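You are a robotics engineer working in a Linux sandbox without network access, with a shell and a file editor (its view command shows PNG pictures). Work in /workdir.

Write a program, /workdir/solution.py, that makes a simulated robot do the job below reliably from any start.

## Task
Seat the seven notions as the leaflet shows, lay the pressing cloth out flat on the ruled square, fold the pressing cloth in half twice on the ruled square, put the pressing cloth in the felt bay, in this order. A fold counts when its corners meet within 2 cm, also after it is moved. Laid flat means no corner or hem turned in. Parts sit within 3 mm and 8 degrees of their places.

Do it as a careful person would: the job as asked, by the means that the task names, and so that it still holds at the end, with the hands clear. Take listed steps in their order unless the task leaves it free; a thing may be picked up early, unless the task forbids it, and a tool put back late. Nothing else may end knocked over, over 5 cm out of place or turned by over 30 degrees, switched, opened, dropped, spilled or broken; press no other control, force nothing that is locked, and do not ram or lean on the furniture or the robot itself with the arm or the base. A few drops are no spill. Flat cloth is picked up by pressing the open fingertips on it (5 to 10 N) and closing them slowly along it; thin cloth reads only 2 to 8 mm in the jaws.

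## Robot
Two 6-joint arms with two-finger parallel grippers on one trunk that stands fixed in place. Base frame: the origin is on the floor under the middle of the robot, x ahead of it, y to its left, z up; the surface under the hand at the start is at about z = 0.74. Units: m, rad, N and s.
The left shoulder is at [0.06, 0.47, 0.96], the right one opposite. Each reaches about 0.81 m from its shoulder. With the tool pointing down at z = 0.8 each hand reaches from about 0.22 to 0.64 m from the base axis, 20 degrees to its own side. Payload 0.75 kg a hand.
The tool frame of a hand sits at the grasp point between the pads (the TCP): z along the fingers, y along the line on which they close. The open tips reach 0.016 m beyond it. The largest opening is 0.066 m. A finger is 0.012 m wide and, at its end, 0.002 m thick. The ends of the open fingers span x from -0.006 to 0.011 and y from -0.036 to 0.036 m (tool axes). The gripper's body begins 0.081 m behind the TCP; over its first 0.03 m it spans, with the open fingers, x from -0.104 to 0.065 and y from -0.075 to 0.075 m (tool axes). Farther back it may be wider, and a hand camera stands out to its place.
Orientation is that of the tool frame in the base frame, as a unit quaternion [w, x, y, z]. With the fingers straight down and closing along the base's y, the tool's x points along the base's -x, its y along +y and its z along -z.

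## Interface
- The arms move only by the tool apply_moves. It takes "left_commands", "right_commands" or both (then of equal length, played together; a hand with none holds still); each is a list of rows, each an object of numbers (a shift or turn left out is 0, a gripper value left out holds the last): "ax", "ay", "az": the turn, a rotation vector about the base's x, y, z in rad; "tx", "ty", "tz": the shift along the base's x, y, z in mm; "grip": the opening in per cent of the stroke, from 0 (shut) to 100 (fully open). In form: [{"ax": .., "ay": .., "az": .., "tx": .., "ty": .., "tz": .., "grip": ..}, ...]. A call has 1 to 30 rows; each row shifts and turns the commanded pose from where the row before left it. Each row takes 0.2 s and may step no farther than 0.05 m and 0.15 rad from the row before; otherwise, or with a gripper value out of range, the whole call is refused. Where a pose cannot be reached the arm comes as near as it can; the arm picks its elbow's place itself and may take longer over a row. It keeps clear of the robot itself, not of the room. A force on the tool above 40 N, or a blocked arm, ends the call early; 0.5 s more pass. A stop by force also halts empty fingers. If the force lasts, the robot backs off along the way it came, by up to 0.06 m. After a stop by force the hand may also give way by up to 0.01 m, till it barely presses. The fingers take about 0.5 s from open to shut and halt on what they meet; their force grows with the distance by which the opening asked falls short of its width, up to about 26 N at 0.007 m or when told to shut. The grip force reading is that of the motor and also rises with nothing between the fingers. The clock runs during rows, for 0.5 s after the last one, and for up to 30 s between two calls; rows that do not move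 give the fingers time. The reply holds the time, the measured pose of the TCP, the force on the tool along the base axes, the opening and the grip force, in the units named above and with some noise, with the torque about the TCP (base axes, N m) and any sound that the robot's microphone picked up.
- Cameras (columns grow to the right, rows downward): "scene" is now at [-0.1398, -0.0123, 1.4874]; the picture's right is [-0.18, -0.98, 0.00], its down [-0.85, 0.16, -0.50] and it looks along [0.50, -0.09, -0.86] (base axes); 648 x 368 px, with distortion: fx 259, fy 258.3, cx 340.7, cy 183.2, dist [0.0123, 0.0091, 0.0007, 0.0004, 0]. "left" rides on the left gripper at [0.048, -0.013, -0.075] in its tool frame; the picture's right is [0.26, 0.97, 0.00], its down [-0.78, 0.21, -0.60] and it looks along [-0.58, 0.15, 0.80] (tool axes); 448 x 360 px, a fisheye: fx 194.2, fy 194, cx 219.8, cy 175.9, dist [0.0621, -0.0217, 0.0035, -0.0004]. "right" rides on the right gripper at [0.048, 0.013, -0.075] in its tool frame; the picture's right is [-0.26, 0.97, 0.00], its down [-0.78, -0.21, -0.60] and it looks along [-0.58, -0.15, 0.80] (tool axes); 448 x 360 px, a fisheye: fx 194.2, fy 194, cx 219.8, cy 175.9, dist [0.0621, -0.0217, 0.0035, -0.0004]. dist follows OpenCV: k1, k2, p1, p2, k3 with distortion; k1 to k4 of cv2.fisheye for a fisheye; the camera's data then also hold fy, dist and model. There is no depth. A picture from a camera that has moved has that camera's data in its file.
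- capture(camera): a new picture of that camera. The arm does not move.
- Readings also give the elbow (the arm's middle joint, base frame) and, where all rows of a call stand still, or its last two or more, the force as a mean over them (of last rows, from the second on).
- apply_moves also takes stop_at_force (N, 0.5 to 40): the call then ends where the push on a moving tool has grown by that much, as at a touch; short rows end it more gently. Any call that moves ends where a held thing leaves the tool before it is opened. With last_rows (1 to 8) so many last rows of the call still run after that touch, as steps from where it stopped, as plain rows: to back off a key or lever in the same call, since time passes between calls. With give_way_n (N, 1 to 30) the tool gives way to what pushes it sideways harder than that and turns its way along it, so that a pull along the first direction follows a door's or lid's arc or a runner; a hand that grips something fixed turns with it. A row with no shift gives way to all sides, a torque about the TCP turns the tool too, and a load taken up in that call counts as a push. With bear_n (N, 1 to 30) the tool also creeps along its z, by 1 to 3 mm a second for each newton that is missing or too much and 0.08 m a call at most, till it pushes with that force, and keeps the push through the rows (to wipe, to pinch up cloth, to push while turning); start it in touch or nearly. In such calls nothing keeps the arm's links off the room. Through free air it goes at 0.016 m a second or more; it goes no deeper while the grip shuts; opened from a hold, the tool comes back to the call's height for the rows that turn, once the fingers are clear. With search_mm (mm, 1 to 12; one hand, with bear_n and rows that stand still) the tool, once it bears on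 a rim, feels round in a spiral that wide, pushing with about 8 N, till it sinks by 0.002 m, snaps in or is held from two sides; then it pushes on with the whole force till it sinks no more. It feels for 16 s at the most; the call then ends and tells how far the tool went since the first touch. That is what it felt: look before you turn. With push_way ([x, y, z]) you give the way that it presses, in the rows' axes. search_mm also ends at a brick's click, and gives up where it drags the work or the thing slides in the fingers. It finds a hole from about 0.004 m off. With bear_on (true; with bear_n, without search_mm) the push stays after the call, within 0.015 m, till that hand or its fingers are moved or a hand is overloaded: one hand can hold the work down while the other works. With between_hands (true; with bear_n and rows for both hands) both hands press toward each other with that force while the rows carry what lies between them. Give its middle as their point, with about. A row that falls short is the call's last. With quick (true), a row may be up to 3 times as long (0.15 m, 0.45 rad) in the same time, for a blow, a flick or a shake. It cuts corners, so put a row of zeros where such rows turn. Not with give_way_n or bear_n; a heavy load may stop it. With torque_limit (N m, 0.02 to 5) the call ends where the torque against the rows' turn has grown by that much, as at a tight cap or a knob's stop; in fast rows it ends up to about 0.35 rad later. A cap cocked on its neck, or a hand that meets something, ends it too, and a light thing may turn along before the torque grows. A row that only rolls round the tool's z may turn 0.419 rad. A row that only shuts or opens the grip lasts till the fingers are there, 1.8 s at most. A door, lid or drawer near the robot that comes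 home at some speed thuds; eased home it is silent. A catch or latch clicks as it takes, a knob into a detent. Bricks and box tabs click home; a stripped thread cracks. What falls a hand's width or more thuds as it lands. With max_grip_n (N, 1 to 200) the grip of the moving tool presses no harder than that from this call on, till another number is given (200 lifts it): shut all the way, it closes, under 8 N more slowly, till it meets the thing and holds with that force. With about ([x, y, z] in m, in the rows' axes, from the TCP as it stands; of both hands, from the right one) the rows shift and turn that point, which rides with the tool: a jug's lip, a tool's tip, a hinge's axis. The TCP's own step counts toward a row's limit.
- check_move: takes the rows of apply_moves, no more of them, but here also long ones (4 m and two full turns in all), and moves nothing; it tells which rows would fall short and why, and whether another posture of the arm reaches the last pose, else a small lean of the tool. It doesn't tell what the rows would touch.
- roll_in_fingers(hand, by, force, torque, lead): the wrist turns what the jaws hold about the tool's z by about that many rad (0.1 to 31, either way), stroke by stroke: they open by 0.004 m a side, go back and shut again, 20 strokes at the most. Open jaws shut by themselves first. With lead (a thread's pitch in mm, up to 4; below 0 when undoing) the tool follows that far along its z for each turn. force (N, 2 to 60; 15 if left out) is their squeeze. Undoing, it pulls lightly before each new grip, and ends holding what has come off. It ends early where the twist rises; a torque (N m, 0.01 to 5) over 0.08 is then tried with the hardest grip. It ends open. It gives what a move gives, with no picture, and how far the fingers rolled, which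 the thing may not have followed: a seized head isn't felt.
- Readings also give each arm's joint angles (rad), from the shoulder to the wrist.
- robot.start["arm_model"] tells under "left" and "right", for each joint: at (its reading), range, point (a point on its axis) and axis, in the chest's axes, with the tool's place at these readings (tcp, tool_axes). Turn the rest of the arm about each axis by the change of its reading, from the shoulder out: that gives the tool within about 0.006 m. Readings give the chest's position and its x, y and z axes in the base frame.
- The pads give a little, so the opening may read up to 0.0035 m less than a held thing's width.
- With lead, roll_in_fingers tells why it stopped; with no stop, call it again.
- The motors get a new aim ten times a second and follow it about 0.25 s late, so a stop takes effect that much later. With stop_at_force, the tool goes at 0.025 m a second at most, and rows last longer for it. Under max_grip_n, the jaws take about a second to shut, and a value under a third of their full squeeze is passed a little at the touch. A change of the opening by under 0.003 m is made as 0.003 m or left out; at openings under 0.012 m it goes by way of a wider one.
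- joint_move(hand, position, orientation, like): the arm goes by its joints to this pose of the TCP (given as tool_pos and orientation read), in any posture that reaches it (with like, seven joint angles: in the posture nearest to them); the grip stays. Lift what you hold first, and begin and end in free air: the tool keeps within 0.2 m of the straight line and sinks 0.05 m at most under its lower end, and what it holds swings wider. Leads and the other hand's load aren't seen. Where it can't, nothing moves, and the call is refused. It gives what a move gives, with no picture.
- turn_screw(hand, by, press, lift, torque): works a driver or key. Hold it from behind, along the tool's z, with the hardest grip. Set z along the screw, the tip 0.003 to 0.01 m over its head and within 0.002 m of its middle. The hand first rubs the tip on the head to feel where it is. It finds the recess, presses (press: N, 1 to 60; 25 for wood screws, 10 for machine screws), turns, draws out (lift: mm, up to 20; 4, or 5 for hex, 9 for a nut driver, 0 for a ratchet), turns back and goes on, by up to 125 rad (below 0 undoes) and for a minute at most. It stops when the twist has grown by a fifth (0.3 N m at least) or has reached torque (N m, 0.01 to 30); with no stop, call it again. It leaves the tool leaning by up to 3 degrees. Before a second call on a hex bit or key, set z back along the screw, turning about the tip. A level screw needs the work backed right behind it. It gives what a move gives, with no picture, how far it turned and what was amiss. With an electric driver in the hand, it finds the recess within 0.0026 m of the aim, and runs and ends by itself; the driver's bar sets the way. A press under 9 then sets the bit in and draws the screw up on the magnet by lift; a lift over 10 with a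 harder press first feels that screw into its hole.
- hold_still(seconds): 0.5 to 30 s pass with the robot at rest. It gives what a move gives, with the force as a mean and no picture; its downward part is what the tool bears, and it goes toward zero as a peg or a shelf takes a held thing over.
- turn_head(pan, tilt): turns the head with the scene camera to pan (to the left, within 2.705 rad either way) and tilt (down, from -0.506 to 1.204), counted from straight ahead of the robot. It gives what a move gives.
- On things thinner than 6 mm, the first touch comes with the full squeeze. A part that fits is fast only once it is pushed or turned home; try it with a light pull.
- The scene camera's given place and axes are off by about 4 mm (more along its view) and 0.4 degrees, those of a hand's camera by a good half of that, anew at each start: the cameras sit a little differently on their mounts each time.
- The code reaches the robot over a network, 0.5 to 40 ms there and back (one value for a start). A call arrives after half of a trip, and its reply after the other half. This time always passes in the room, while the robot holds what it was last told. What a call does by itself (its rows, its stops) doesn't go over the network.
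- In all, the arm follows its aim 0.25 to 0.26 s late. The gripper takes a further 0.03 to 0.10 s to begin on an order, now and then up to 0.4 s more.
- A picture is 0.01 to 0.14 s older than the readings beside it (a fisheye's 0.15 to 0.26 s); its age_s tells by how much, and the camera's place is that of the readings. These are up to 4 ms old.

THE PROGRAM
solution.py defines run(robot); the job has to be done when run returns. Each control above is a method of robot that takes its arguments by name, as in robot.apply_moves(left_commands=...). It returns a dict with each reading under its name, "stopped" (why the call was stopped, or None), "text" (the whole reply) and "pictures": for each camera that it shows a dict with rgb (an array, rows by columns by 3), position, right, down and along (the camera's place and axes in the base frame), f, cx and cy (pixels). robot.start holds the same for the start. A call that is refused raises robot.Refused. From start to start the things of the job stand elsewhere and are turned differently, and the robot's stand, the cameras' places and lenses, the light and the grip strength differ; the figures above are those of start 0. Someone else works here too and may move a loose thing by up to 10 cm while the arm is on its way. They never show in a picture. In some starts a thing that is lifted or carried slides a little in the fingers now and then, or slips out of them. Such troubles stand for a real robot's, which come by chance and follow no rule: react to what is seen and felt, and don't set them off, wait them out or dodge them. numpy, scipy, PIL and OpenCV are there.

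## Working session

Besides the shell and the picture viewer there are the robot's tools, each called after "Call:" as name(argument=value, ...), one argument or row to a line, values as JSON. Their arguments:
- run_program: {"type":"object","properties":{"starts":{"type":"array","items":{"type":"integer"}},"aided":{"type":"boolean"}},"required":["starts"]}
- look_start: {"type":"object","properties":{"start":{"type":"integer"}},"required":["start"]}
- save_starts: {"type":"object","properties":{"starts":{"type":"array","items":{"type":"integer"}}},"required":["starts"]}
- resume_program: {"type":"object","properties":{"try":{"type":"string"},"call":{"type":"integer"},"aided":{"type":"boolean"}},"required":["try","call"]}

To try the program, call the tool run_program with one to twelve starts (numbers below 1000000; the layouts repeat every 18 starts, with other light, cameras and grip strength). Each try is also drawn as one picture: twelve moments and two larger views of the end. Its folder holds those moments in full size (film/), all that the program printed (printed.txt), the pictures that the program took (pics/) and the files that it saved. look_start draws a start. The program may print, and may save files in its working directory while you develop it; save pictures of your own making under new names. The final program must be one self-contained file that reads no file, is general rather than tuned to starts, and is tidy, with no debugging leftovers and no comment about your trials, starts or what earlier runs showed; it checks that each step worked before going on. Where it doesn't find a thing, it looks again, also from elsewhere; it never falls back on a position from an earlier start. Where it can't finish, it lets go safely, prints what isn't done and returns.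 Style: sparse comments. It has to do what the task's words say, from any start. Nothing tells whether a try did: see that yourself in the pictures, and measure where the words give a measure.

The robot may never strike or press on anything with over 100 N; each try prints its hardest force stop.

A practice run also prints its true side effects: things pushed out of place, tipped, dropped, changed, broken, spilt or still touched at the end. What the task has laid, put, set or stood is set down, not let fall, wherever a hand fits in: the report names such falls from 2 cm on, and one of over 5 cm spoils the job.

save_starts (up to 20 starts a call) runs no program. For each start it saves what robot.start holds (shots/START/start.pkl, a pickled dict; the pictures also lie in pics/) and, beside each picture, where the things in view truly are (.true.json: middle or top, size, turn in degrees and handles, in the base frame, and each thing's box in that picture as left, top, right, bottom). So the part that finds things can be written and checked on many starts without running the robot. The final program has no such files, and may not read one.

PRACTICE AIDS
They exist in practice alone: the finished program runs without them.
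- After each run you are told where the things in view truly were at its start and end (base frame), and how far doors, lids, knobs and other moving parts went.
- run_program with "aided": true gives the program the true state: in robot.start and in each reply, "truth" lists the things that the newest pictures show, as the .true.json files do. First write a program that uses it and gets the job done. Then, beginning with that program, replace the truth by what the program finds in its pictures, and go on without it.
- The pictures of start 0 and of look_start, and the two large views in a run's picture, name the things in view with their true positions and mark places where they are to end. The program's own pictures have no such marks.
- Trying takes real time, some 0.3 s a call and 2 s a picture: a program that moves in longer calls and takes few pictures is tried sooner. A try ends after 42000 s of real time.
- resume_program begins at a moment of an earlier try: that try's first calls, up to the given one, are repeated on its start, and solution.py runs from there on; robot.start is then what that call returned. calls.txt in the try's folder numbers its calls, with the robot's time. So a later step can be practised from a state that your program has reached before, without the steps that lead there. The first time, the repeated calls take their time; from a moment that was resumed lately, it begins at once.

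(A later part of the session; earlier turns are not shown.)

View /workdir/start0/pics/000_scene.png

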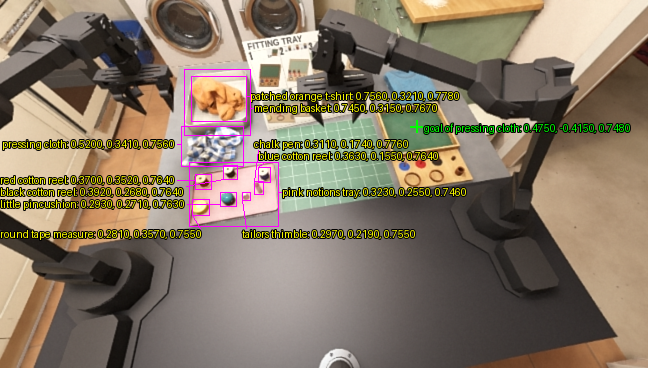

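```bash
cd /workdir && for d in runs/0[3-9][0-9]_*; do g=$(grep -h "^gaps" $d/printed.txt | sed "s/'//g; s/gaps //; s/, [0-9]*)/)/g; s/[(){}]//g" | tr '\n' '|'); if [ -n "$g" ]; then echo "$(basename $d) $g"; fi; done; python3 -c "
import json
d=json.load(open('shots/3/pics/000_scene.true.json'))
for t in d['things']:
    if t['name'] in ('pressing cloth','ruled square','felt bay','fitting tray'): print(t)
print([k for k in d])
"; ls runs/099_start3
```

```text
050_start3 ||
052_start3 01: 16, 23: 28|01: 16, 23: 4|
053_start3 01: 17, 23: 5|
055_start3 01: 12, 02: 39, 03: 49, 12: 31, 13: 40, 23: 10|
059_start3 01: 15, 02: 9, 03: 24, 12: 12, 13: 12, 23: 23|
060_start3 01: 13, 02: 4, 03: 44, 12: 9, 13: 35, 23: 40|
061_start3 01: 7, 23: 57|
062_start3 01: 16, 23: 6|
064_start3 01: 58, 02: 69, 03: 62, 12: 29, 13: 88, 23: 74|
066_start3 01: 17, 02: 27, 03: 23, 12: 34, 13: 25, 23: 10|
067_start3 01: 17, 02: 18, 03: 56, 12: 11, 13: 54, 23: 44|
069_start3 01: 29, 23: 11|01: 89, 03: 83, 12: 86, 13: 102|
073_start3 01: 14, 02: 13, 03: 27, 12: 13, 13: 31, 23: 18|
074_start3 01: 29, 02: 54, 03: 32, 12: 83, 13: 61, 23: 31|
076_start3 01: 23, 23: 21|01: 9, 02: 11, 03: 40, 12: 3, 13: 31, 23: 29|
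077_start3 01: 30, 23: 5|02: 98, 03: 31, 12: 69, 23: 67|
088_start3 01: 9, 23: 4|01: 25, 02: 33, 03: 22, 12: 9, 13: 17, 23: 24|
089_start3 01: 33, 02: 26, 03: 18, 12: 10, 13: 36, 23: 26|
090_start3 01: 15, 02: 17, 03: 35, 12: 16, 13: 24, 23: 22|
091_start3 01: 32, 02: 27, 03: 6, 12: 17, 13: 31, 23: 30|
094_start3 01: 17, 02: 61, 03: 38, 12: 46, 13: 22, 23: 24|
095_start3 01: 13, 02: 16, 03: 33, 12: 17, 13: 24, 23: 22|
096_start3 01: 21, 02: 18, 03: 18, 12: 7, 13: 31, 23: 33|
097_start3 01: 79, 03: 26, 12: 43, 13: 94|
098_start3 03: 55, 12: 103|
099_start3 01: 9, 02: 42, 03: 71, 12: 38, 13: 65, 23: 32|
{'name': 'pressing cloth', 'centre': [0.52, 0.241, 0.756], 'corners': [[0.473, 0.346, 0.741], [0.461, 0.16, 0.748], [0.577, 0.143, 0.755], [0.589, 0.336, 0.741]], 'top_z': 0.789, 'own_corners': [[0.473, 0.346, 0.741], [0.46, 0.2, 0.74], [0.578, 0.187, 0.741], [0.589, 0.336, 0.741]], 'lies_open': 0.3, 'box': [224, 106, 276, 141]}
{'name': 'ruled square', 'top': [0.4, -0.18, 0.74], 'size': [0.38, 0.36], 'yaw': -90.0}
{'name': 'felt bay', 'top': [0.475, -0.515, 0.748], 'size': [0.236, 0.216], 'yaw': -90.0}
['time_s', 'things']
calls.txt
film
film.png
log.pkl
log.txt
pics
printed.txt
solution.py
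```

```bash
cd /workdir && cat e53.py | head -30; cat zs.py hz.py hw.py hf.py | head -80
cat > e56.py <<'E'
K=dict(inset=0.006,load=7,n=5); K.update(Q)
def iron(rig,arm,p,along,load):
    pose=pinch_pose(arm,at_height(p,TABLE),bearing(along)+np.pi/2,0.066,surroundings(rig),0.0)
    press(rig,{arm:pose},{arm:0.014},load)
    w=np.linspace(0.014,0.066,6)
    rig.play({arm:[pose]*6},{arm:w},loads=load)
    rig.move({arm:pose.shifted(UP*0.03)},0.02)
def body(robot):
    rig,L,R=resume(robot); m=rig.mat
    c=survey(rig).sheet(); brief("strip"); gaps(rig); print([mm(k.p) for k in c])
    a,b=c[0].p,c[3].p; al=unit(b-a); n=np.cross(al,UP)
    closeup(rig,L,(a+b)/2,'held before')
    for t in (0.5,0.3,0.7,0.12,0.88):
        iron(rig,L,a+(b-a)*t+n*K['inset'],al,K['load']); brief('ironed'); gaps(rig)
    closeup(rig,L,(a+b)/2,'held after')
    c=survey(rig).sheet(); brief("strip"); gaps(rig); print([mm(k.p) for k in c]); mark(rig,'ironed')
E
./p.sh e56.py 088 'Q=dict()'
```

```text
def body(robot):
    rig,L,R=resume(robot); m=rig.mat; brief('start'); c=own(rig).mean(0)
    side_look(rig,c-[0.1,0,0]); lift(rig,R,by=0.08)
    put_finger(rig,L,at_height(c+[-0.05,0.1,0],TABLE))
    for y in (0.02,0.07,0.12):
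        a=at_height(c+[-0.08,y,0],TABLE+0.008); b=at_height(c+[-0.135,y,0],TABLE+0.004)
        if y>0.1:
            lift(rig,L,by=0.08); put_finger(rig,R,at_height(c+[-0.06,0.02,0],TABLE)); arm=L
        else: arm=R
        if y==0.07: continue
        pose=fingertip(arm,a); rig.go(arm,[pose.shifted(UP*0.06),pose.shifted(UP*0.02),pose],0.02,width=0.0,within=0.002)
        stroke(rig,arm,[a,b],0,0.006); rig.play({arm:[fingertip(arm,at_height(b,TABLE))]*4},loads=np.array([2,5,6,6])); brief('pressed'); lift(rig,arm,by=0.06)
    lift(rig,L,R); rig.park(L); side_look(rig,c-[0.1,0,0]); rig.park(R); brief('ironed'); gaps(rig)
from dev import *
# zoomed scene views: zs.py RUNS [slice] [cols]
V=[v for r in sys.argv[1].split(',') for v in views(r) if not v.fisheye and not v.tag.startswith('scene')]
if len(sys.argv)>2: V=eval('V['+sys.argv[2]+']')
ims=[]
for v in V:
    t=v.truth['pressing cloth']; off=v.mat.p-v.truth['ruled square']['top']
    uv=v.project(np.array(t['own_corners'])+off); c=((uv.max(0)+uv.min(0))/2).astype(int); r=int(max(60,np.ptp(uv,axis=0).max()/2+15))
    o=np.maximum(c-r,0); S=460/(2*r); im=big(v.rgb[o[1]:o[1]+2*r,o[0]:o[0]+2*r],S)
    dots(im,uv-o,S,r=2.5)
    ims.append(label(im,f'{v.call} {v.tag} {t["lies_open"]}'))
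show('a',montage(ims,int(sys.argv[3]) if len(sys.argv)>3 else 4,1.0))
from dev import *
V=[v for r in sys.argv[1].split(',') for v in views(r) if v.fisheye and v.tag.startswith(tuple(sys.argv[2].split(',')))]
show('a',montage([label(big(upright(v)[150:350,90:370],1.8),f'{v.call} {v.tag}') for v in V],3,1.0))
from dev import *
V=[v for r in sys.argv[1].split(',') for v in views(r) if v.fisheye and v.tag.startswith(tuple(sys.argv[2].split(',')))]
if len(sys.argv)>3: V=eval('V['+sys.argv[3]+']')
show('a',montage([label(big(upright(v)[120:,90:370],1.3),f'{v.call} {v.tag}') for v in V],4,1.0))
from dev import *
V=[v for r in sys.argv[1].split(',') for v in views(r) if v.fisheye and v.tag.startswith(tuple(sys.argv[2].split(',')))]
show('a',montage([label(big(upright(v)[0:,60:400],0.95),f'{v.call} {v.tag}') for v in V],5,1.0))
```

Call:
resume_program(
  try="088_start3",
  call=284,
  aided=true,
)

```text
start 3: the program ran to its end; ended at 521 s after 43 calls; force stops 0; side effects: none; picture: runs/100_start3/film.png
truly, at the start (base frame, m): blue cotton reel middle [0.334, 0.115, 0.764], turned -46.0 degrees; red cotton reel middle [0.315, 0.236, 0.764], turned -20.0 degrees; black cotton reel middle [0.345, 0.179, 0.764], turned -22.0 degrees; tailors thimble middle [0.392, 0.263, 0.755], turned -48.0 degrees; round tape measure middle [0.455, 0.065, 0.751], turned -150.0 degrees; little pincushion middle [0.266, 0.125, 0.763], turned 104.0 degrees; chalk pen middle [0.252, 0.062, 0.776], turned -48.0 degrees; pressing cloth middle [0.52, 0.241, 0.756], its own corners [[0.473, 0.346, 0.741], [0.46, 0.2, 0.74], [0.578, 0.187, 0.741], [0.589, 0.336, 0.741]], 30% lying open; ruled square top [0.4, -0.18, 0.74], turned -90.0 degrees; felt bay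 top [0.475, -0.515, 0.748], turned -90.0 degrees; pink notions tray middle [0.312, 0.165, 0.746], turned -90.0 degrees; leaflet middle [0.701, -0.163, 0.873], turned -93.0 degrees; wooden fitting tray middle [0.41, -0.515, 0.758], turned -90.0 degrees
truly, at the end (base frame, m): blue cotton reel middle [0.334, 0.115, 0.764], turned -46.0 degrees; red cotton reel middle [0.315, 0.236, 0.764], turned -20.0 degrees; black cotton reel middle [0.345, 0.179, 0.764], turned -22.0 degrees; round tape measure middle [0.44, 0.035, 0.751], turned 168.0 degrees; little pincushion middle [0.266, 0.125, 0.763], turned 104.0 degrees; chalk pen middle [0.252, 0.062, 0.776], turned -48.0 degrees; pressing cloth middle [0.393, -0.09, 0.742], its own corners [[0.549, -0.166, 0.746], [0.546, -0.155, 0.741], [0.25, -0.161, 0.741], [0.251, -0.163, 0.741]], 51% lying open; ruled square top [0.4, -0.18, 0.74], turned -90.0 degrees; felt bay top [0.475, -0.515, 0.748], turned -90.0 degrees; pink notions tray middle [0.312, 0.165, 0.746], turned -90.0 degrees; wooden fitting tray middle [0.41, -0.515, 0.758], turned -90.0 degrees; leaflet middle [0.701, -0.163, 0.873], turned -93.0 degrees
Traceback (most recent call last):
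  File "solution.py", line 1901, in devrun
    try: body(SPY)
         ~~~~^^^^^
  File "solution.py", line 2030, in body
    iron(rig,L,a+(b-a)*t+n*K['inset'],al,K['load']); brief('ironed'); gaps(rig)
    ~~~~^^^^^^^^^^^^^^^^^^^^^^^^^^^^^^^^^^^^^^^^^^^
  File "solution.py", line 2020, in iron
    press(rig,{arm:pose},{arm:0.014},load)
    ~~~~~^^^^^^^^^^^^^^^^^^^^^^^^^^^^^^^^^
  File "solution.py", line 1562, in press
    above = {arm: pose.shifted(UP * 0.008) for arm, pose in poses.items()}
                  ^^^^^^^^^^^^
AttributeError: 'NoneType' object has no attribute 'shifted'
```

```bash
cd /workdir && cat runs/100_start3/log.txt | head -14; sed -i 's/for t in (0.5,0.3,0.7,0.12,0.88):/for t in (0.5,0.3,0.12,0.7,0.86):/; s/pose=pinch_pose(arm,at_height(p,TABLE),bearing(along)+np.pi\/2,0.066,surroundings(rig),0.0)/pose=pinch_pose(arm,at_height(p,TABLE),bearing(along)+np.pi\/2,0.066,surroundings(rig),0.0) or pinch_pose(arm,at_height(p,TABLE),bearing(along)+np.pi\/2,0.066,surroundings(rig),0.5)/' e56.py; ./v4.sh 100 : held
```

```text
4 strip [[170, 6, 6], [167, 16, 1], [-128, 7, 1], [-127, 3, 1]] top z 14 [0.0, 0.0]
gaps {'01': (10, 12), '23': (4, 4)}
[[-143, 154, 1], [-128, 8, 1], [183, 8, 1], [152, 158, 1]]
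8 held before [-128, 7, 1] 0.51
17 ironed [[177, -3, 5], [174, 7, 1], [-123, 20, 1], [-121, 17, 1]] top z 14 [66.0, 0.0]
gaps {'01': (10, 11), '23': (4, 4)}
25 ironed [[167, 0, 6], [165, 10, 1], [-128, 20, 1], [-127, 18, 1]] top z 13 [66.0, 0.0]
gaps {'01': (10, 11), '23': (2, 2)}
34 ironed [[166, 9, 6], [162, 20, 1], [-132, 18, 1], [-130, 16, 1]] top z 13 [65.6, 0.0]
gaps {'01': (12, 13), '23': (3, 3)}
43 ironed [[149, 14, 6], [146, 25, 1], [-150, 19, 1], [-149, 17, 1]] top z 12 [66.0, 0.0]
gaps {'01': (11, 12), '23': (2, 2)}
Traceback (most recent call last):
  File "solution.py", line 1901, in devrun
```

View /workdir/view/a.png

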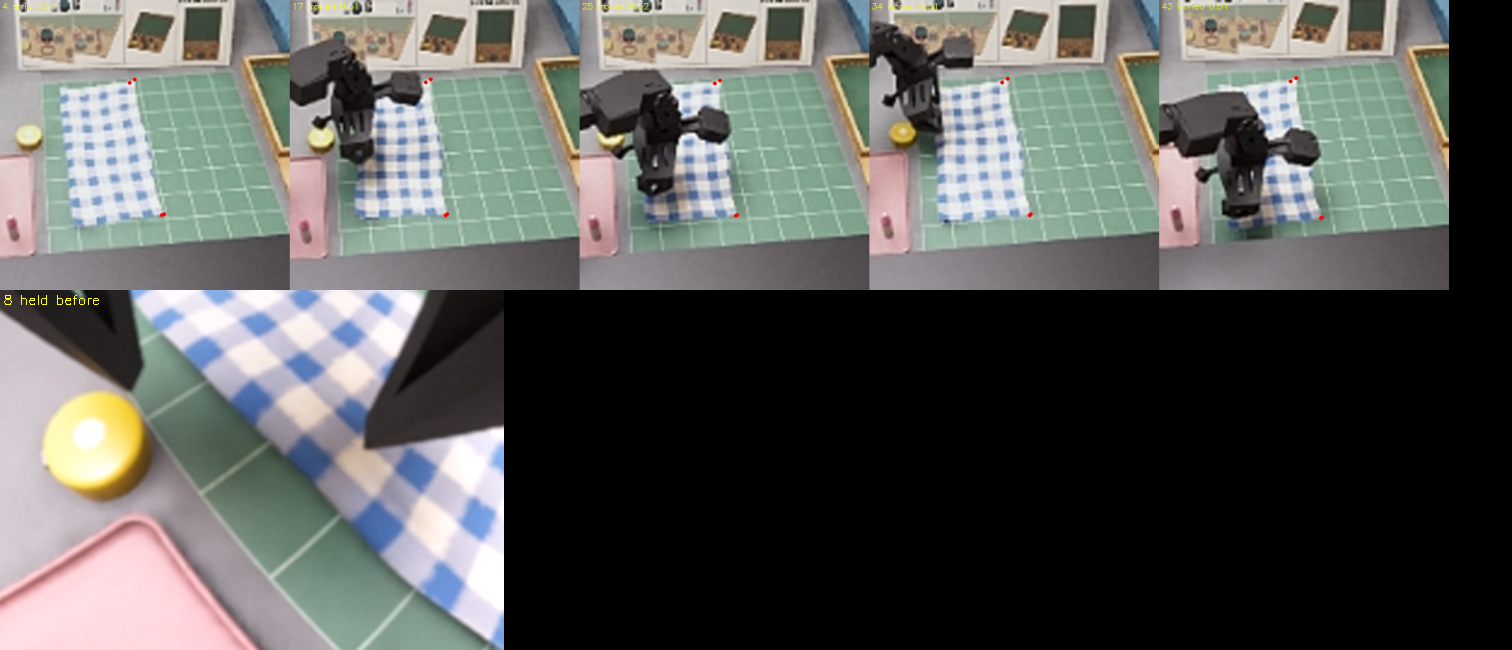

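```bash
cd /workdir && cat dev.py | head -30; cat > t_roll.py <<'E'
import pickle, numpy as np, glob
exec("\n".join(open(f).read() for f in sorted(glob.glob('src/*.py'))))
np.set_printoptions(precision=2,suppress=True,linewidth=170)
S=pickle.load(open('shots/3/start.pkl','rb'))
L,R=Arm('left',S),Arm('right',S)
print(R.limits.T)
def page(arm,tip,th,lean,fwd=0.0):
    Rr=turn(UP*arm.side*fwd)@tool_axes(-arm.side*(np.pi-th),[0,-arm.side*lean])
    return Pose(tip-Rr@[0,0,TIP],Rr)
for arm,y in ((R,-0.15),(L,-0.03),(R,-0.05),(L,0.07)):
    print(arm.name,y)
    q=arm.q; p0=page(arm,np.array([0.29,y,0.75]),0,1.0)
    for t in np.linspace(0,1,12): q=arm.solve(arm.between(arm.pose,p0,t),q)
    for th in np.linspace(0,np.pi,9):
        tip=np.array([0.415-0.125*np.cos(th),y,0.75+0.105*np.sin(th)]); p=page(arm,tip,th,1.0+0.45*np.sin(th))
        q=arm.solve(p,q); print(int(np.degrees(th)),q,'in' if ((q>arm.limits[:,0])&(q<arm.limits[:,1])).all() else 'OUT',round(length(p([0,0,-0.2])-arm.shoulder),3),round(p(hand_points(0))[:,2].min()-TABLE,3),round(length(arm.true(q).twist_to(p)),4))
E
python3 t_roll.py
```

```text
import glob, pickle, json, sys
def source(parts=None):
    return "\n\n".join(open(f).read() for f in sorted(glob.glob('/workdir/src/*.py')) if parts is None or f.split('/')[-1][0] in parts)
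exec(compile(source(),'merged','exec'))
open('/workdir/view/merged.py','w').write(source())
from mont import montage
np.set_printoptions(precision=4,suppress=True,linewidth=170)
def loadpic(f):
    p=json.load(open(f[:-4]+'.json')); p['rgb']=cv2.imread(f)[:,:,::-1].copy(); return p
def show(f,rgb): cv2.imwrite('/workdir/view/'+f+'.png',np.ascontiguousarray(np.clip(rgb,0,255).astype(np.uint8)[:,:,::-1]))
def truth(s):
    t={}
    for c in ['scene','left','right']:
        for th in json.load(open(f'/workdir/shots/{s}/pics/000_{c}.true.json'))['things']: t[th['name']]=th
    return t
def shot(s): return pickle.load(open(f'/workdir/shots/{s}/start.pkl','rb'))
def qR(q): return Rotation.from_quat([q[1],q[2],q[3],q[0]]).as_matrix()
def big(rgb,S): return cv2.resize(np.clip(rgb,0,255).astype(np.uint8),None,fx=S,fy=S,interpolation=cv2.INTER_CUBIC)
def dots(im,uv,S,col=(255,0,0),r=1):
    for u in np.reshape(uv,(-1,2)):
        if np.all(abs(u)<5000): cv2.circle(im,tuple((((u+0.5)*S-0.5)*16).astype(int)),int(r*16),col,-1,cv2.LINE_AA,4)
def views(run):
    L,S=pickle.load(open((glob.glob(f'/workdir/runs/{run}/log.pkl')+glob.glob(f'/workdir/runs/{run}*/log.pkl'))[0],'rb')); out=[]
    for d in L:
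        v=View.__new__(View); v.opening=OPENING; v.rgb=cv2.imdecode(np.frombuffer(d['jpg'],np.uint8),1).astype(np.float32)/d.get('scale',1); v.pose=Pose(d['p'],d['R'])
        for k in d:
            if k not in ('p','R','jpg'): setattr(v,k,d[k])
        if 'mount' in d: v.mount=Pose(*d['mount'])
        v.mat=Pose(*d['mat']) if d.get('mat') else Pose(*S[max(S)]['mat']) if S else None
        out.append(v)
[[-3.05 -1.82  0.03 -3.05 -1.83 -3.05]
 [ 3.05  1.22  3.11  3.05  2.2   3.05]]
right -0.15
0 [ 0.55  0.64  2.37  2.04  0.94 -4.58] OUT 0.284 -0.001 0.0
22 [ 0.47  0.61  2.38  1.98  1.11 -4.17] OUT 0.282 0.01 0.0
45 [ 0.4   0.61  2.31  1.91  1.24 -3.71] OUT 0.3 0.03 0.0
67 [ 0.34  0.63  2.17  1.84  1.31 -3.21] OUT 0.335 0.048 0.0
90 [ 0.29  0.69  1.99  1.78  1.33 -2.69] in 0.379 0.063 0.0
112 [ 0.26  0.77  1.78  1.7   1.3  -2.16] in 0.424 0.048 0.0
135 [ 0.25  0.86  1.58  1.59  1.22 -1.63] in 0.464 0.03 0.0
157 [ 0.25  0.94  1.42  1.45  1.12 -1.1 ] in 0.493 0.01 0.0
180 [ 0.28  1.    1.33  1.29  1.   -0.59] in 0.508 -0.001 0.0
left -0.03
0 [ 0.95  0.77  1.89  2.2   0.65 -4.25] OUT 0.404 -0.001 0.0
22 [ 0.91  0.74  1.93  2.26  0.83 -3.93] OUT 0.394 0.01 0.0
45 [ 0.83  0.74  1.89  2.23  0.96 -3.51] OUT 0.403 0.03 0.0
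67 [ 0.75  0.78  1.77  2.15  1.04 -3.04] in 0.428 0.048 0.0
90 [ 0.68  0.84  1.6   2.05  1.06 -2.53] in 0.462 0.063 0.0
112 [ 0.62  0.94  1.39  1.9   1.02 -1.98] in 0.501 0.048 0.0
135 [ 0.58  1.05  1.15  1.71  0.96 -1.38] in 0.536 0.03 0.0
157 [ 0.57  1.17  0.91  1.45  0.9  -0.74] in 0.565 0.01 0.0
180 [ 0.58  1.28  0.71  1.16  0.87 -0.09] OUT 0.583 -0.001 0.0
right -0.05
0 [ 0.81  0.69  2.14  2.19  0.79 -4.42] OUT 0.344 -0.001 0.0
22 [ 0.75  0.66  2.17  2.19  0.97 -4.04] OUT 0.337 0.01 0.0
45 [ 0.68  0.66  2.11  2.13  1.1  -3.61] OUT 0.349 0.03 0.0
67 [ 0.6   0.69  1.99  2.05  1.18 -3.13] OUT 0.378 0.048 0.0
90 [ 0.53  0.76  1.82  1.96  1.19 -2.62] in 0.418 0.063 0.0
112 [ 0.47  0.84  1.61  1.85  1.15 -2.08] in 0.46 0.048 0.0
135 [ 0.44  0.94  1.4   1.69  1.08 -1.53] in 0.498 0.03 0.0
157 [ 0.44  1.03  1.21  1.5   0.99 -0.96] in 0.527 0.01 0.0
180 [ 0.46  1.11  1.09  1.28  0.91 -0.39] in 0.544 -0.001 0.0
left 0.07
0 [ 0.77  0.68  2.19  2.18  0.83 -4.45] OUT 0.33 -0.001 0.0
22 [ 0.71  0.65  2.22  2.16  1.   -4.07] OUT 0.324 0.01 0.0
45 [ 0.63  0.65  2.16  2.1   1.13 -3.63] OUT 0.338 0.03 0.0
67 [ 0.55  0.68  2.04  2.02  1.21 -3.15] OUT 0.368 0.048 0.0
90 [ 0.48  0.74  1.86  1.93  1.22 -2.64] in 0.408 0.063 0.0
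112 [ 0.43  0.83  1.65  1.82  1.18 -2.1 ] in 0.451 0.048 0.0
135 [ 0.41  0.92  1.44  1.68  1.11 -1.55] in 0.49 0.03 0.0
157 [ 0.4   1.01  1.26  1.5   1.02 -0.99] in 0.519 0.01 0.0
180 [ 0.43  1.08  1.15  1.3   0.92 -0.44] in 0.535 -0.001 0.0
```

```bash
cd /workdir && cat > e57.py <<'E'
K=dict(ld=0.04,linset=0.03,W=0.066,steps=[(0.03,0.15),(0.06,0.3),(0.09,0.3),(0.09,0.55)]); K.update(Q)
def body(robot):
    rig,L,R=resume(robot); m=rig.mat
    c=survey(rig).sheet(); brief("strip")
    ah=unit(c[3].p+c[2].p-c[0].p-c[1].p); al=np.cross(ah,UP)
    spot=at_height(c[0].p+ah*K['ld']+al*K['linset'],TABLE)
    def flat(tip,lean,w=0.0):
        Rr=tool_axes(bearing(ah),-lean*al[:2]); up=Rr[:,1]*np.sign(Rr[2,1])
        return Pose(tip+up*w/2-Rr@[0,0,TIP],Rr)
    hem=at_height(c[1].p+ah*0.02,TABLE)
    l={L:touching(spot,bearing(al),0.3)}; hover(rig,l); look_on_mat(rig,L)
    rig.go(R,[flat(hem+al*0.06+UP*0.12,1.0,0.066),flat(hem+al*0.04+UP*0.03,1.2,0.066)],width=OPENING); print(look_on_mat(rig,R).sure)
    gather(rig,l,K['W'],10,0.008); brief('left'); keep('held',rig.look(R)); mark(rig,'pinched')
    tip=l[L]([0,0,TIP])
    for z,more in K['steps']:
        Rr=tool_axes(bearing(al),(0.3+more)*al[:2])
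        rig.move({L:Pose(tip+UP*z-Rr@[0,0,TIP],Rr)},0.008); brief(f'up {z} {more}'); keep('held',rig.look(R))
    mark(rig,'up')
E
./p.sh e57.py 088 'Q=dict()'
```

```text
(no output)
```

Call:
resume_program(
  try="088_start3",
  call=284,
  aided=true,
)

```text
start 3: the program ran to its end; ended at 509 s after 35 calls; force stops 0; side effects: visit cloth is still touched; picture: runs/101_start3/film.png
truly, at the start (base frame, m): blue cotton reel middle [0.334, 0.115, 0.764], turned -46.0 degrees; red cotton reel middle [0.315, 0.236, 0.764], turned -20.0 degrees; black cotton reel middle [0.345, 0.179, 0.764], turned -22.0 degrees; tailors thimble middle [0.392, 0.263, 0.755], turned -48.0 degrees; round tape measure middle [0.455, 0.065, 0.751], turned -150.0 degrees; little pincushion middle [0.266, 0.125, 0.763], turned 104.0 degrees; chalk pen middle [0.252, 0.062, 0.776], turned -48.0 degrees; pressing cloth middle [0.52, 0.241, 0.756], its own corners [[0.473, 0.346, 0.741], [0.46, 0.2, 0.74], [0.578, 0.187, 0.741], [0.589, 0.336, 0.741]], 30% lying open; ruled square top [0.4, -0.18, 0.74], turned -90.0 degrees; felt bay top [0.475, -0.515, 0.748], turned -90.0 degrees; pink notions tray middle [0.312, 0.165, 0.746], turned -90.0 degrees; leaflet middle [0.701, -0.163, 0.873], turned -93.0 degrees; wooden fitting tray middle [0.41, -0.515, 0.758], turned -90.0 degrees
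truly, at the end (base frame, m): blue cotton reel middle [0.334, 0.115, 0.764], turned -46.0 degrees; red cotton reel middle [0.315, 0.236, 0.764], turned -20.0 degrees; black cotton reel middle [0.345, 0.179, 0.764], turned -22.0 degrees; tailors thimble middle [0.392, 0.263, 0.755], turned -48.0 degrees; round tape measure middle [0.44, 0.035, 0.751], turned 168.0 degrees; little pincushion middle [0.266, 0.125, 0.763], turned 104.0 degrees; chalk pen middle [0.252, 0.062, 0.776], turned -48.0 degrees; pressing cloth middle [0.373, -0.083, 0.777], its own corners [[0.507, -0.149, 0.746], [0.504, -0.139, 0.741], [0.274, -0.106, 0.777], [0.287, -0.117, 0.787]], 34% lying open; ruled square top [0.4, -0.18, 0.74], turned -90.0 degrees; felt bay top [0.475, -0.515, 0.748], turned -90.0 degrees; pink notions tray middle [0.312, 0.165, 0.746], turned -90.0 degrees; wooden fitting tray middle [0.41, -0.515, 0.758], turned -90.0 degrees; leaflet middle [0.701, -0.163, 0.873], turned -93.0 degrees
4 strip [[170, 6, 6], [167, 16, 1], [-128, 7, 1], [-127, 3, 1]] top z 14 [0.0, 0.0]
True
17 left [[151, 22, 6], [148, 31, 1], [-147, 19, 1], [-147, 17, 1]] top z 22 [7.1, 65.6]
== call 19 t 495.2 pinched
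21 up 0.03 0.15 [[149, 21, 6], [147, 31, 1], [-151, 37, 1], [-147, 45, 2]] top z 45 [2.4, 65.6]
25 up 0.06 0.3 [[133, 25, 5], [130, 34, 1], [-137, 83, 3], [-130, 76, 13]] top z 84 [2.4, 65.6]
29 up 0.09 0.3 [[112, 30, 6], [110, 40, 1], [-131, 83, 30], [-119, 69, 39]] top z 114 [2.4, 65.6]
33 up 0.09 0.55 [[107, 31, 6], [104, 41, 1], [-126, 74, 37], [-113, 63, 47]] top z 119 [2.4, 65.6]
== call 35 t 508.5 up
```

```bash
cd /workdir && ./v3.sh 101 1: held
```

```text
(no output)
```

View /workdir/view/a.png

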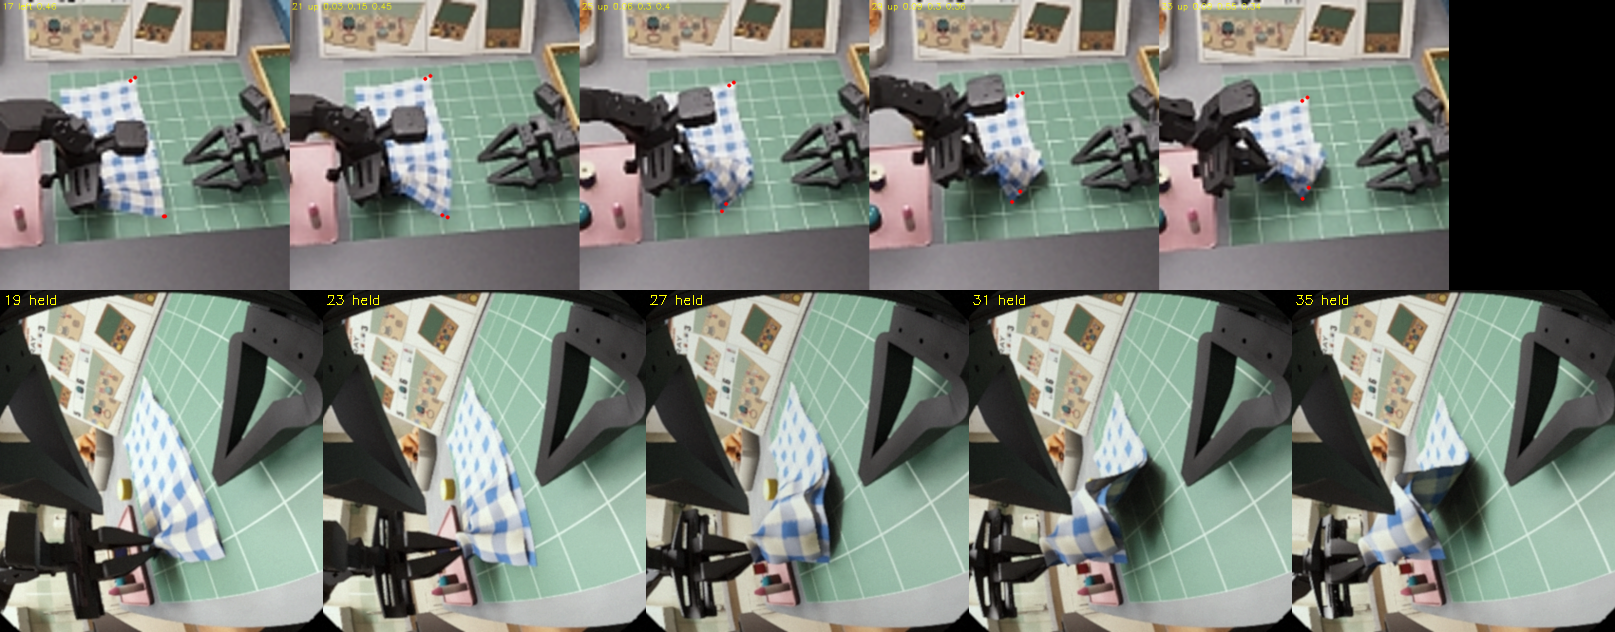

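```bash
cd /workdir && ls -la old; for n in 053 054 055 056 057 058 059 060 061 063 064 065 066 067 068 070 071 072 073 074; do f=$(ls -d runs/${n}_* | head -1); echo "#### $n: $(sed -n '/^def side_look\|^def run(robot)/,$p' $f/solution.py | sed -n '/^def body/,$p' | wc -l) lines"; done 2>/dev/null | head -3; for n in 26 27 28 29 30 31 32 33 34 35 36 37 38 39 40; do echo "### e$n: $(grep -c '' e$n.py) $(grep -h '^def ' e$n.py | tr '\n' ' ' | cut -c1-200)"; done
```

```text
total 32
drwxr-xr-x  2 agent agent  4096 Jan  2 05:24 .
drwxr-xr-x 10 agent agent  4096 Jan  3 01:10 ..
-rw-r--r--  1 agent agent 14902 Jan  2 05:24 f_notions_081.py
-rw-r--r--  1 agent agent  7363 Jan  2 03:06 h_fold_classic.py
#### 053: 9 lines
#### 054: 7 lines
#### 055: 6 lines
### e26: 35 def apart(poses,width=0.0): def holding(points,yaws): def fold(rig,C,width=0.04,drop=0.014): def body(robot): 
### e27: 31 def apart(poses,width=0.0): def holding(points,yaws,pitch=0.0): def fold(rig,C,width=0.044,side=(0.012,0.026),way=-1,x0=0.07,close=False): def body(robot): 
### e28: 31 def apart(poses,width=0.0): def holding(points,yaws,pitch=0.0): def fold(rig,C,width=0.044,side=(0.012,0.026),way=-1,x0=0.07,close=False): def body(robot): 
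### e29: 41 def apart(poses,width=0.0): def holding(points,yaws,pitch=0.0): def tilted(pose,along,angle): def fold(rig,C,bite=0.034,width=0.044,side=(0.012,0.027),tilt=0.04,drop=0.008): def body(robot): 
### e30: 28 def apart(poses,width=0.0): def holding(points,yaws,pitch=0.0): def tilted(pose,along,angle): def film_pinch(rig,a,pose,width): def body(robot): 
### e31: 39 def apart(poses,width=0.0): def holding(points,yaws,pitch=0.0): def tilted(pose,along,angle): def fold(rig,C,bite=0.034,width=0.044,side=(0.012,0.04),tilt=0.04,drop=0.012): def body(robot): 
### e32: 45 def apart(poses,width=0.0): def holding(points,yaws,pitch=0.0): def tilted(pose,along,angle): def fold(rig,C,bite=0.034,width=0.044,side=(0.012,0.04),tilt=0.04,drop=0.012): def body(robot): 
### e33: 8 def body(robot): 
### e34: 49 def apart(poses,width=0.0): def holding(points,yaws,pitch=0.0): def tilted(pose,along,angle): def fold(rig,C,bite=0.034,width=0.044,side=(0.012,0.03),tilt=0.02,drop=0.012): def body(robot): 
### e35: 26 def apart(poses,width=0.0): def holding(points,yaws,pitch=0.0): def tilted(pose,along,angle): def hem_point(cloth,p,inward): def body(robot): 
### e36: 12 def body(robot): 
### e37: 6 def body(robot): 
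### e38: 12 def body(robot): 
### e39: 16 def body(robot): 
### e40: 18 def body(robot): 
```

```bash
cd /workdir && sed -n '9,28p' e30.py; echo ...; sed -n '10,40p' e34.py; grep -h "shut_slowly" -A8 runs/059_start3/solution.py | head -30; grep -h "def shut_slowly" -A10 runs/073_start3/solution.py
```

```text
            lean=np.array([need[0],-a.side*max(-a.side*need[1],extra)]); lean[0]-=np.clip((0.27-p[0])/0.04,0,1)*0.25
            R_=tool_axes(yaws[a],lean); poses[a]=Pose(p-R_@[0,0,TIP],R_)
        if apart(poses)>0.015: break
    return poses
def tilted(pose,along,angle):
    tip=pose([0,0,TIP]); R_=turn(np.cross(along,UP)*angle)@pose.R
    return Pose(tip-R_@[0,0,TIP]+UP*0.02*abs(angle),R_)
def film_pinch(rig,a,pose,width):
    rig.go(a,[pose.shifted(UP*0.07),pose.shifted(UP*0.008)],width=width,within=0.0015)
    rig.play({a: [pose.shifted(UP * z) for z in (0.005, 0.002, 0, 0, 0)]},loads=np.array([0, 0, 0, 3.5, 6.5]))
    keep('held',rig.look(a)); print((1e3*(a.pose.p-pose.p)).round(1),np.degrees(pose.twist_to(a.pose)[3:]).round(1))
    for w in (0.034,0.026,0.018,0.012,0):
        rig.grip({a:w},2); keep('held',rig.look(a)); DEV('mid'); print((1e3*(a.pose.p-pose.p)).round(1),np.degrees(pose.twist_to(a.pose)[3:]).round(1))
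    rig.move({a:a.pose.shifted(UP*0.02)},0.008); keep('held',rig.look(a)); DEV('mid')
    rig.move({a:a.pose.shifted([0.02,0,0.03])},0.008); keep('held',rig.look(a)); DEV('mid')
def body(robot):
    rig,L,R=resume(robot); m=rig.mat
    C=survey(rig).sheet(); c=C[1]
    p=c.p+c.hems[0]*0.012+c.hems[1]*0.04
    film_pinch(rig,R,tilted(touching(p,np.pi/2,0),c.hems[0],0.04),0.044)
...
            R_=tool_axes(yaws[a],lean); poses[a]=Pose(p-R_@[0,0,TIP],R_)
        if apart(poses)>0.015: break
    return poses
def tilted(pose,along,angle):
    tip=pose([0,0,TIP]); R_=turn(np.cross(along,UP)*angle)@pose.R
    return Pose(tip-R_@[0,0,TIP]+UP*0.02*abs(angle),R_)
def fold(rig,C,bite=0.034,width=0.044,side=(0.012,0.03),tilt=0.02,drop=0.012):
    L,R=rig.arms; m=rig.mat
    near={L:C[0],R:C[1]}; far={L:C[3],R:C[2]}; start={}; yaw={}; al={}
    for a in rig.arms:
        c=near[a]; al[a]=c.hems[int(a is L)]; hem=c.hems[int(a is R)]
        start[a]=c.p+al[a]*(bite-width/2)+hem*side[a is R]; yaw[a]=bearing(-hem)
    for lean in np.arange(0,0.9,0.03):
        poses={a:tilted(touching(start[a],yaw[a],-lean),al[a],tilt) for a in rig.arms}
        if apart(poses,width)>0.04 and all(a.reaches(poses[a]) for a in rig.arms): break
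    hover(rig,poses)
    rig.move({a:p.shifted(UP*0.008) for a,p in poses.items()},0.02,dict.fromkeys(poses,width)); rig.settle({a:p.shifted(UP*0.008) for a,p in poses.items()},0.0015,4)
    rig.play({a: [p.shifted(UP * z) for z in (0.005, 0.002, 0, 0, 0)] for a, p in poses.items()},loads=np.array([0, 0, 0, 3.5, 6.5]))
    rig.grip({L:0.0},8) or rig.grip({L:0.0},4)
    keep('held',rig.look(R))
    for d in ([0.008,0,0.02],[0.025,-0.006,0.04],[0.045,-0.016,0.055]):
        rig.move({L:poses[L].shifted(d)},0.008); keep('held',rig.look(R)); DEV('mid'); print(apart({a:a.pose for a in rig.arms}))
    for w in (0.026,0.012,0):
        rig.grip({R:w},3); keep('held',rig.look(R))
    rig.move({R:R.pose.shifted(UP*0.02)},0.008); keep('held',rig.look(R)); DEV('mid')
    if own(rig,3)[2]<0.745: return
    T=own(rig); end={R:at_height((T[0]+T[1])/2,TABLE)+[-0.018,0.022,0]}; end[L]=end[R]+start[L]-start[R]
    def at(t,z,dx=0): return holding({a:at_height(start[a]+(end[a]-start[a])*t+[dx,0,0],TABLE+z) for a in rig.arms},yaw)
    for st in ([(0.2,0.065),(0.3,0.09),(0.45,0.115),(0.55,0.115),(0.7,0.085),(0.8,0.06),(1,0.022),(1,drop)],):
        P=[at(*s) for s in st]
        rig.move({a:[p[a] for p in P] for a in rig.arms},0.012); DEV('mid')
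def shut_slowly(rig, *arms):
    if not rig.grip(dict.fromkeys(arms, 0.0), 8):
        rig.grip(dict.fromkeys(arms, 0.0), 4)


def pinch(rig, poses, width, by=0.02):
    press(rig, poses, width)
    shut_slowly(rig, *poses)
    rig.move({arm: arm.pose.shifted(UP * by) for arm in poses}, 0.008)
    return all(holds_cloth(arm) for arm in poses)


def survey(rig):
    rig.park(*rig.arms)
    rig.pause()
    return ClothMap(rig.scene(), rig.mat)
--
            shut_slowly(rig, left)
            if not holds_cloth(left):
                return False
            self.peel()
            shut_slowly(rig, right)
        else:
            shut_slowly(rig, left, right)
        if not all(holds_cloth(arm) for arm in rig.arms):
            return False
        self.carry((0.22, 0.07), (0.45, 0.115))
        rig.pause()
        cloth = ClothMap(rig.scene(), rig.mat)
        for arm, corner in self.far.items():
```

```bash
cd /workdir && cat > e58.py <<'E'
K=dict(bite=0.04,out=0.012,side=0.014,extra=0.008,load=7,pace=0.004,tilt=0.0,ends=(1,2),how='long'); K.update(Q)
def edge_pinch(rig,arm,hem,inward,yaw,lean=0.0):
    W=K['bite']+K['out']; inner=at_height(hem+inward*K['bite'],TABLE)
    def at(w,t):
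        pose=touching(inner+inward*(K['extra']*t-w/2),yaw,lean); tip=pose([0,0,TIP])
        Rr=turn(np.cross(UP,inward)*K['tilt'])@pose.R
        return Pose(tip-Rr@[0,0,TIP],Rr)
    hover(rig,{arm:at(W,0)}); look_on_mat(rig,arm)
    press(rig,{arm:at(W,0)},{arm:W},K['load']); keep('held',rig.look(arm))
    ws=np.linspace(W,0,int(W/K['pace'])+1)[1:]
    for part in np.array_split(ws,K.get('parts',1)):
        rig.play({arm:[at(w,1-w/W) for w in part]},{arm:part},loads=K['load']); brief('closing'); keep('held',rig.look(arm))
    rig.grip({arm:0.0}); print('tip',mm(tip_of(arm)))
    return at(0,1)
def body(robot):
    rig,L,R=resume(robot); m=rig.mat
    for end in K['ends']:
        c=survey(rig).sheet(); brief("strip")
        ah=unit(c[3].p+c[2].p-c[0].p-c[1].p); al=np.cross(ah,UP); s=1 if end==1 else -1
        C=own(rig); C=C[np.argsort(s*C[:,0])][:2].mean(0)
        if K['how']=='long': pose=edge_pinch(rig,R,C+s*ah*K['side'],-al,bearing(ah),0.0 if end==1 else 0.15)
        else: pose=edge_pinch(rig,R,C-al*K['side'],s*ah,bearing(-al),0.0 if end==1 else 0.15)
        rig.move({R:pose.shifted(UP*0.04+s*ah*0.01)},0.008); brief('up'); keep('held',rig.look(R)); gaps(rig)
        rig.move({R:pose.shifted(UP*0.006)},0.008); rig.let_go([R],0.05); lift(rig,R); brief('off'); keep('held',rig.look(R))
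E
./p.sh e58.py 088 'Q=dict(parts=2)'
```

```text
(no output)
```

Call:
resume_program(
  try="088_start3",
  call=284,
  aided=true,
)

```text
start 3: the program ran to its end; ended at 532 s after 66 calls; force stops 0; side effects: none; picture: runs/102_start3/film.png
truly, at the start (base frame, m): blue cotton reel middle [0.334, 0.115, 0.764], turned -46.0 degrees; red cotton reel middle [0.315, 0.236, 0.764], turned -20.0 degrees; black cotton reel middle [0.345, 0.179, 0.764], turned -22.0 degrees; tailors thimble middle [0.392, 0.263, 0.755], turned -48.0 degrees; round tape measure middle [0.455, 0.065, 0.751], turned -150.0 degrees; little pincushion middle [0.266, 0.125, 0.763], turned 104.0 degrees; chalk pen middle [0.252, 0.062, 0.776], turned -48.0 degrees; pressing cloth middle [0.52, 0.241, 0.756], its own corners [[0.473, 0.346, 0.741], [0.46, 0.2, 0.74], [0.578, 0.187, 0.741], [0.589, 0.336, 0.741]], 30% lying open; ruled square top [0.4, -0.18, 0.74], turned -90.0 degrees; felt bay top [0.475, -0.515, 0.748], turned -90.0 degrees; pink notions tray middle [0.312, 0.165, 0.746], turned -90.0 degrees; leaflet middle [0.701, -0.163, 0.873], turned -93.0 degrees; wooden fitting tray middle [0.41, -0.515, 0.758], turned -90.0 degrees
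truly, at the end (base frame, m): blue cotton reel middle [0.334, 0.115, 0.764], turned -46.0 degrees; red cotton reel middle [0.315, 0.236, 0.764], turned -20.0 degrees; black cotton reel middle [0.345, 0.179, 0.764], turned -22.0 degrees; tailors thimble middle [0.392, 0.263, 0.755], turned -48.0 degrees; round tape measure middle [0.44, 0.035, 0.751], turned 168.0 degrees; little pincushion middle [0.266, 0.125, 0.763], turned 104.0 degrees; chalk pen middle [0.252, 0.062, 0.776], turned -48.0 degrees; pressing cloth middle [0.413, -0.09, 0.743], its own corners [[0.563, -0.156, 0.742], [0.565, -0.146, 0.742], [0.282, -0.121, 0.742], [0.277, -0.151, 0.741]], 49% lying open; ruled square top [0.4, -0.18, 0.74], turned -90.0 degrees; felt bay top [0.475, -0.515, 0.748], turned -90.0 degrees; leaflet middle [0.701, -0.163, 0.873], turned -93.0 degrees; pink notions tray middle [0.312, 0.165, 0.746], turned -90.0 degrees; mending basket middle [0.745, 0.215, 0.767], turned -90.0 degrees; patched orange t-shirt middle [0.756, 0.221, 0.778], its own corners (two of the hem, then the upper outer ends) [[0.786, 0.198, 0.745], [0.728, 0.209, 0.745], [0.661, 0.188, 0.745], [0.806, 0.264, 0.745]], the middle of its top edge [0.721, 0.225, 0.804], 17% lying open; wooden fitting tray middle [0.41, -0.515, 0.758], turned -90.0 degrees
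4 strip [[170, 6, 6], [167, 16, 1], [-128, 7, 1], [-127, 3, 1]] top z 14 [0.0, 0.0]
15 closing [[168, 5, 5], [166, 16, 1], [-126, 30, 0], [-126, 29, 2]] top z 15 [0.0, 24.1]
19 closing [[161, 2, 5], [160, 12, 1], [-125, 53, 0], [-125, 52, 1]] top z 22 [0.0, 2.4]
tip [-110, 54, 2]
24 up [[161, 2, 5], [160, 12, 1], [-116, 55, 23], [-122, 45, 32]] top z 47 [0.0, 2.0]
gaps {'01': (10, 11), '23': (12, 14)}
30 off [[157, 0, 5], [157, 11, 1], [-126, 65, 3], [-136, 40, 1]] top z 15 [0.0, 50.0]
36 strip [[157, 0, 5], [157, 11, 1], [-126, 65, 3], [-136, 40, 1]] top z 15 [0.0, 50.0]
49 closing [[156, 36, 4], [149, 35, 0], [-126, 64, 3], [-134, 37, 1]] top z 19 [0.0, 23.8]
53 closing [[163, 54, 10], [156, 56, 1], [-122, 61, 2], [-127, 31, 1]] top z 25 [0.0, 4.8]
tip [146, 59, 3]
58 up [[155, 46, 41], [148, 47, 32], [-122, 61, 2], [-128, 31, 1]] top z 56 [0.0, 2.0]
gaps {'01': (7, 11), '23': (31, 31)}
64 off [[163, 24, 2], [165, 34, 2], [-118, 59, 2], [-123, 29, 1]] top z 16 [0.0, 49.6]
```

```bash
cd /workdir && python3 hw.py 102 held
```

```text
(no output)
```

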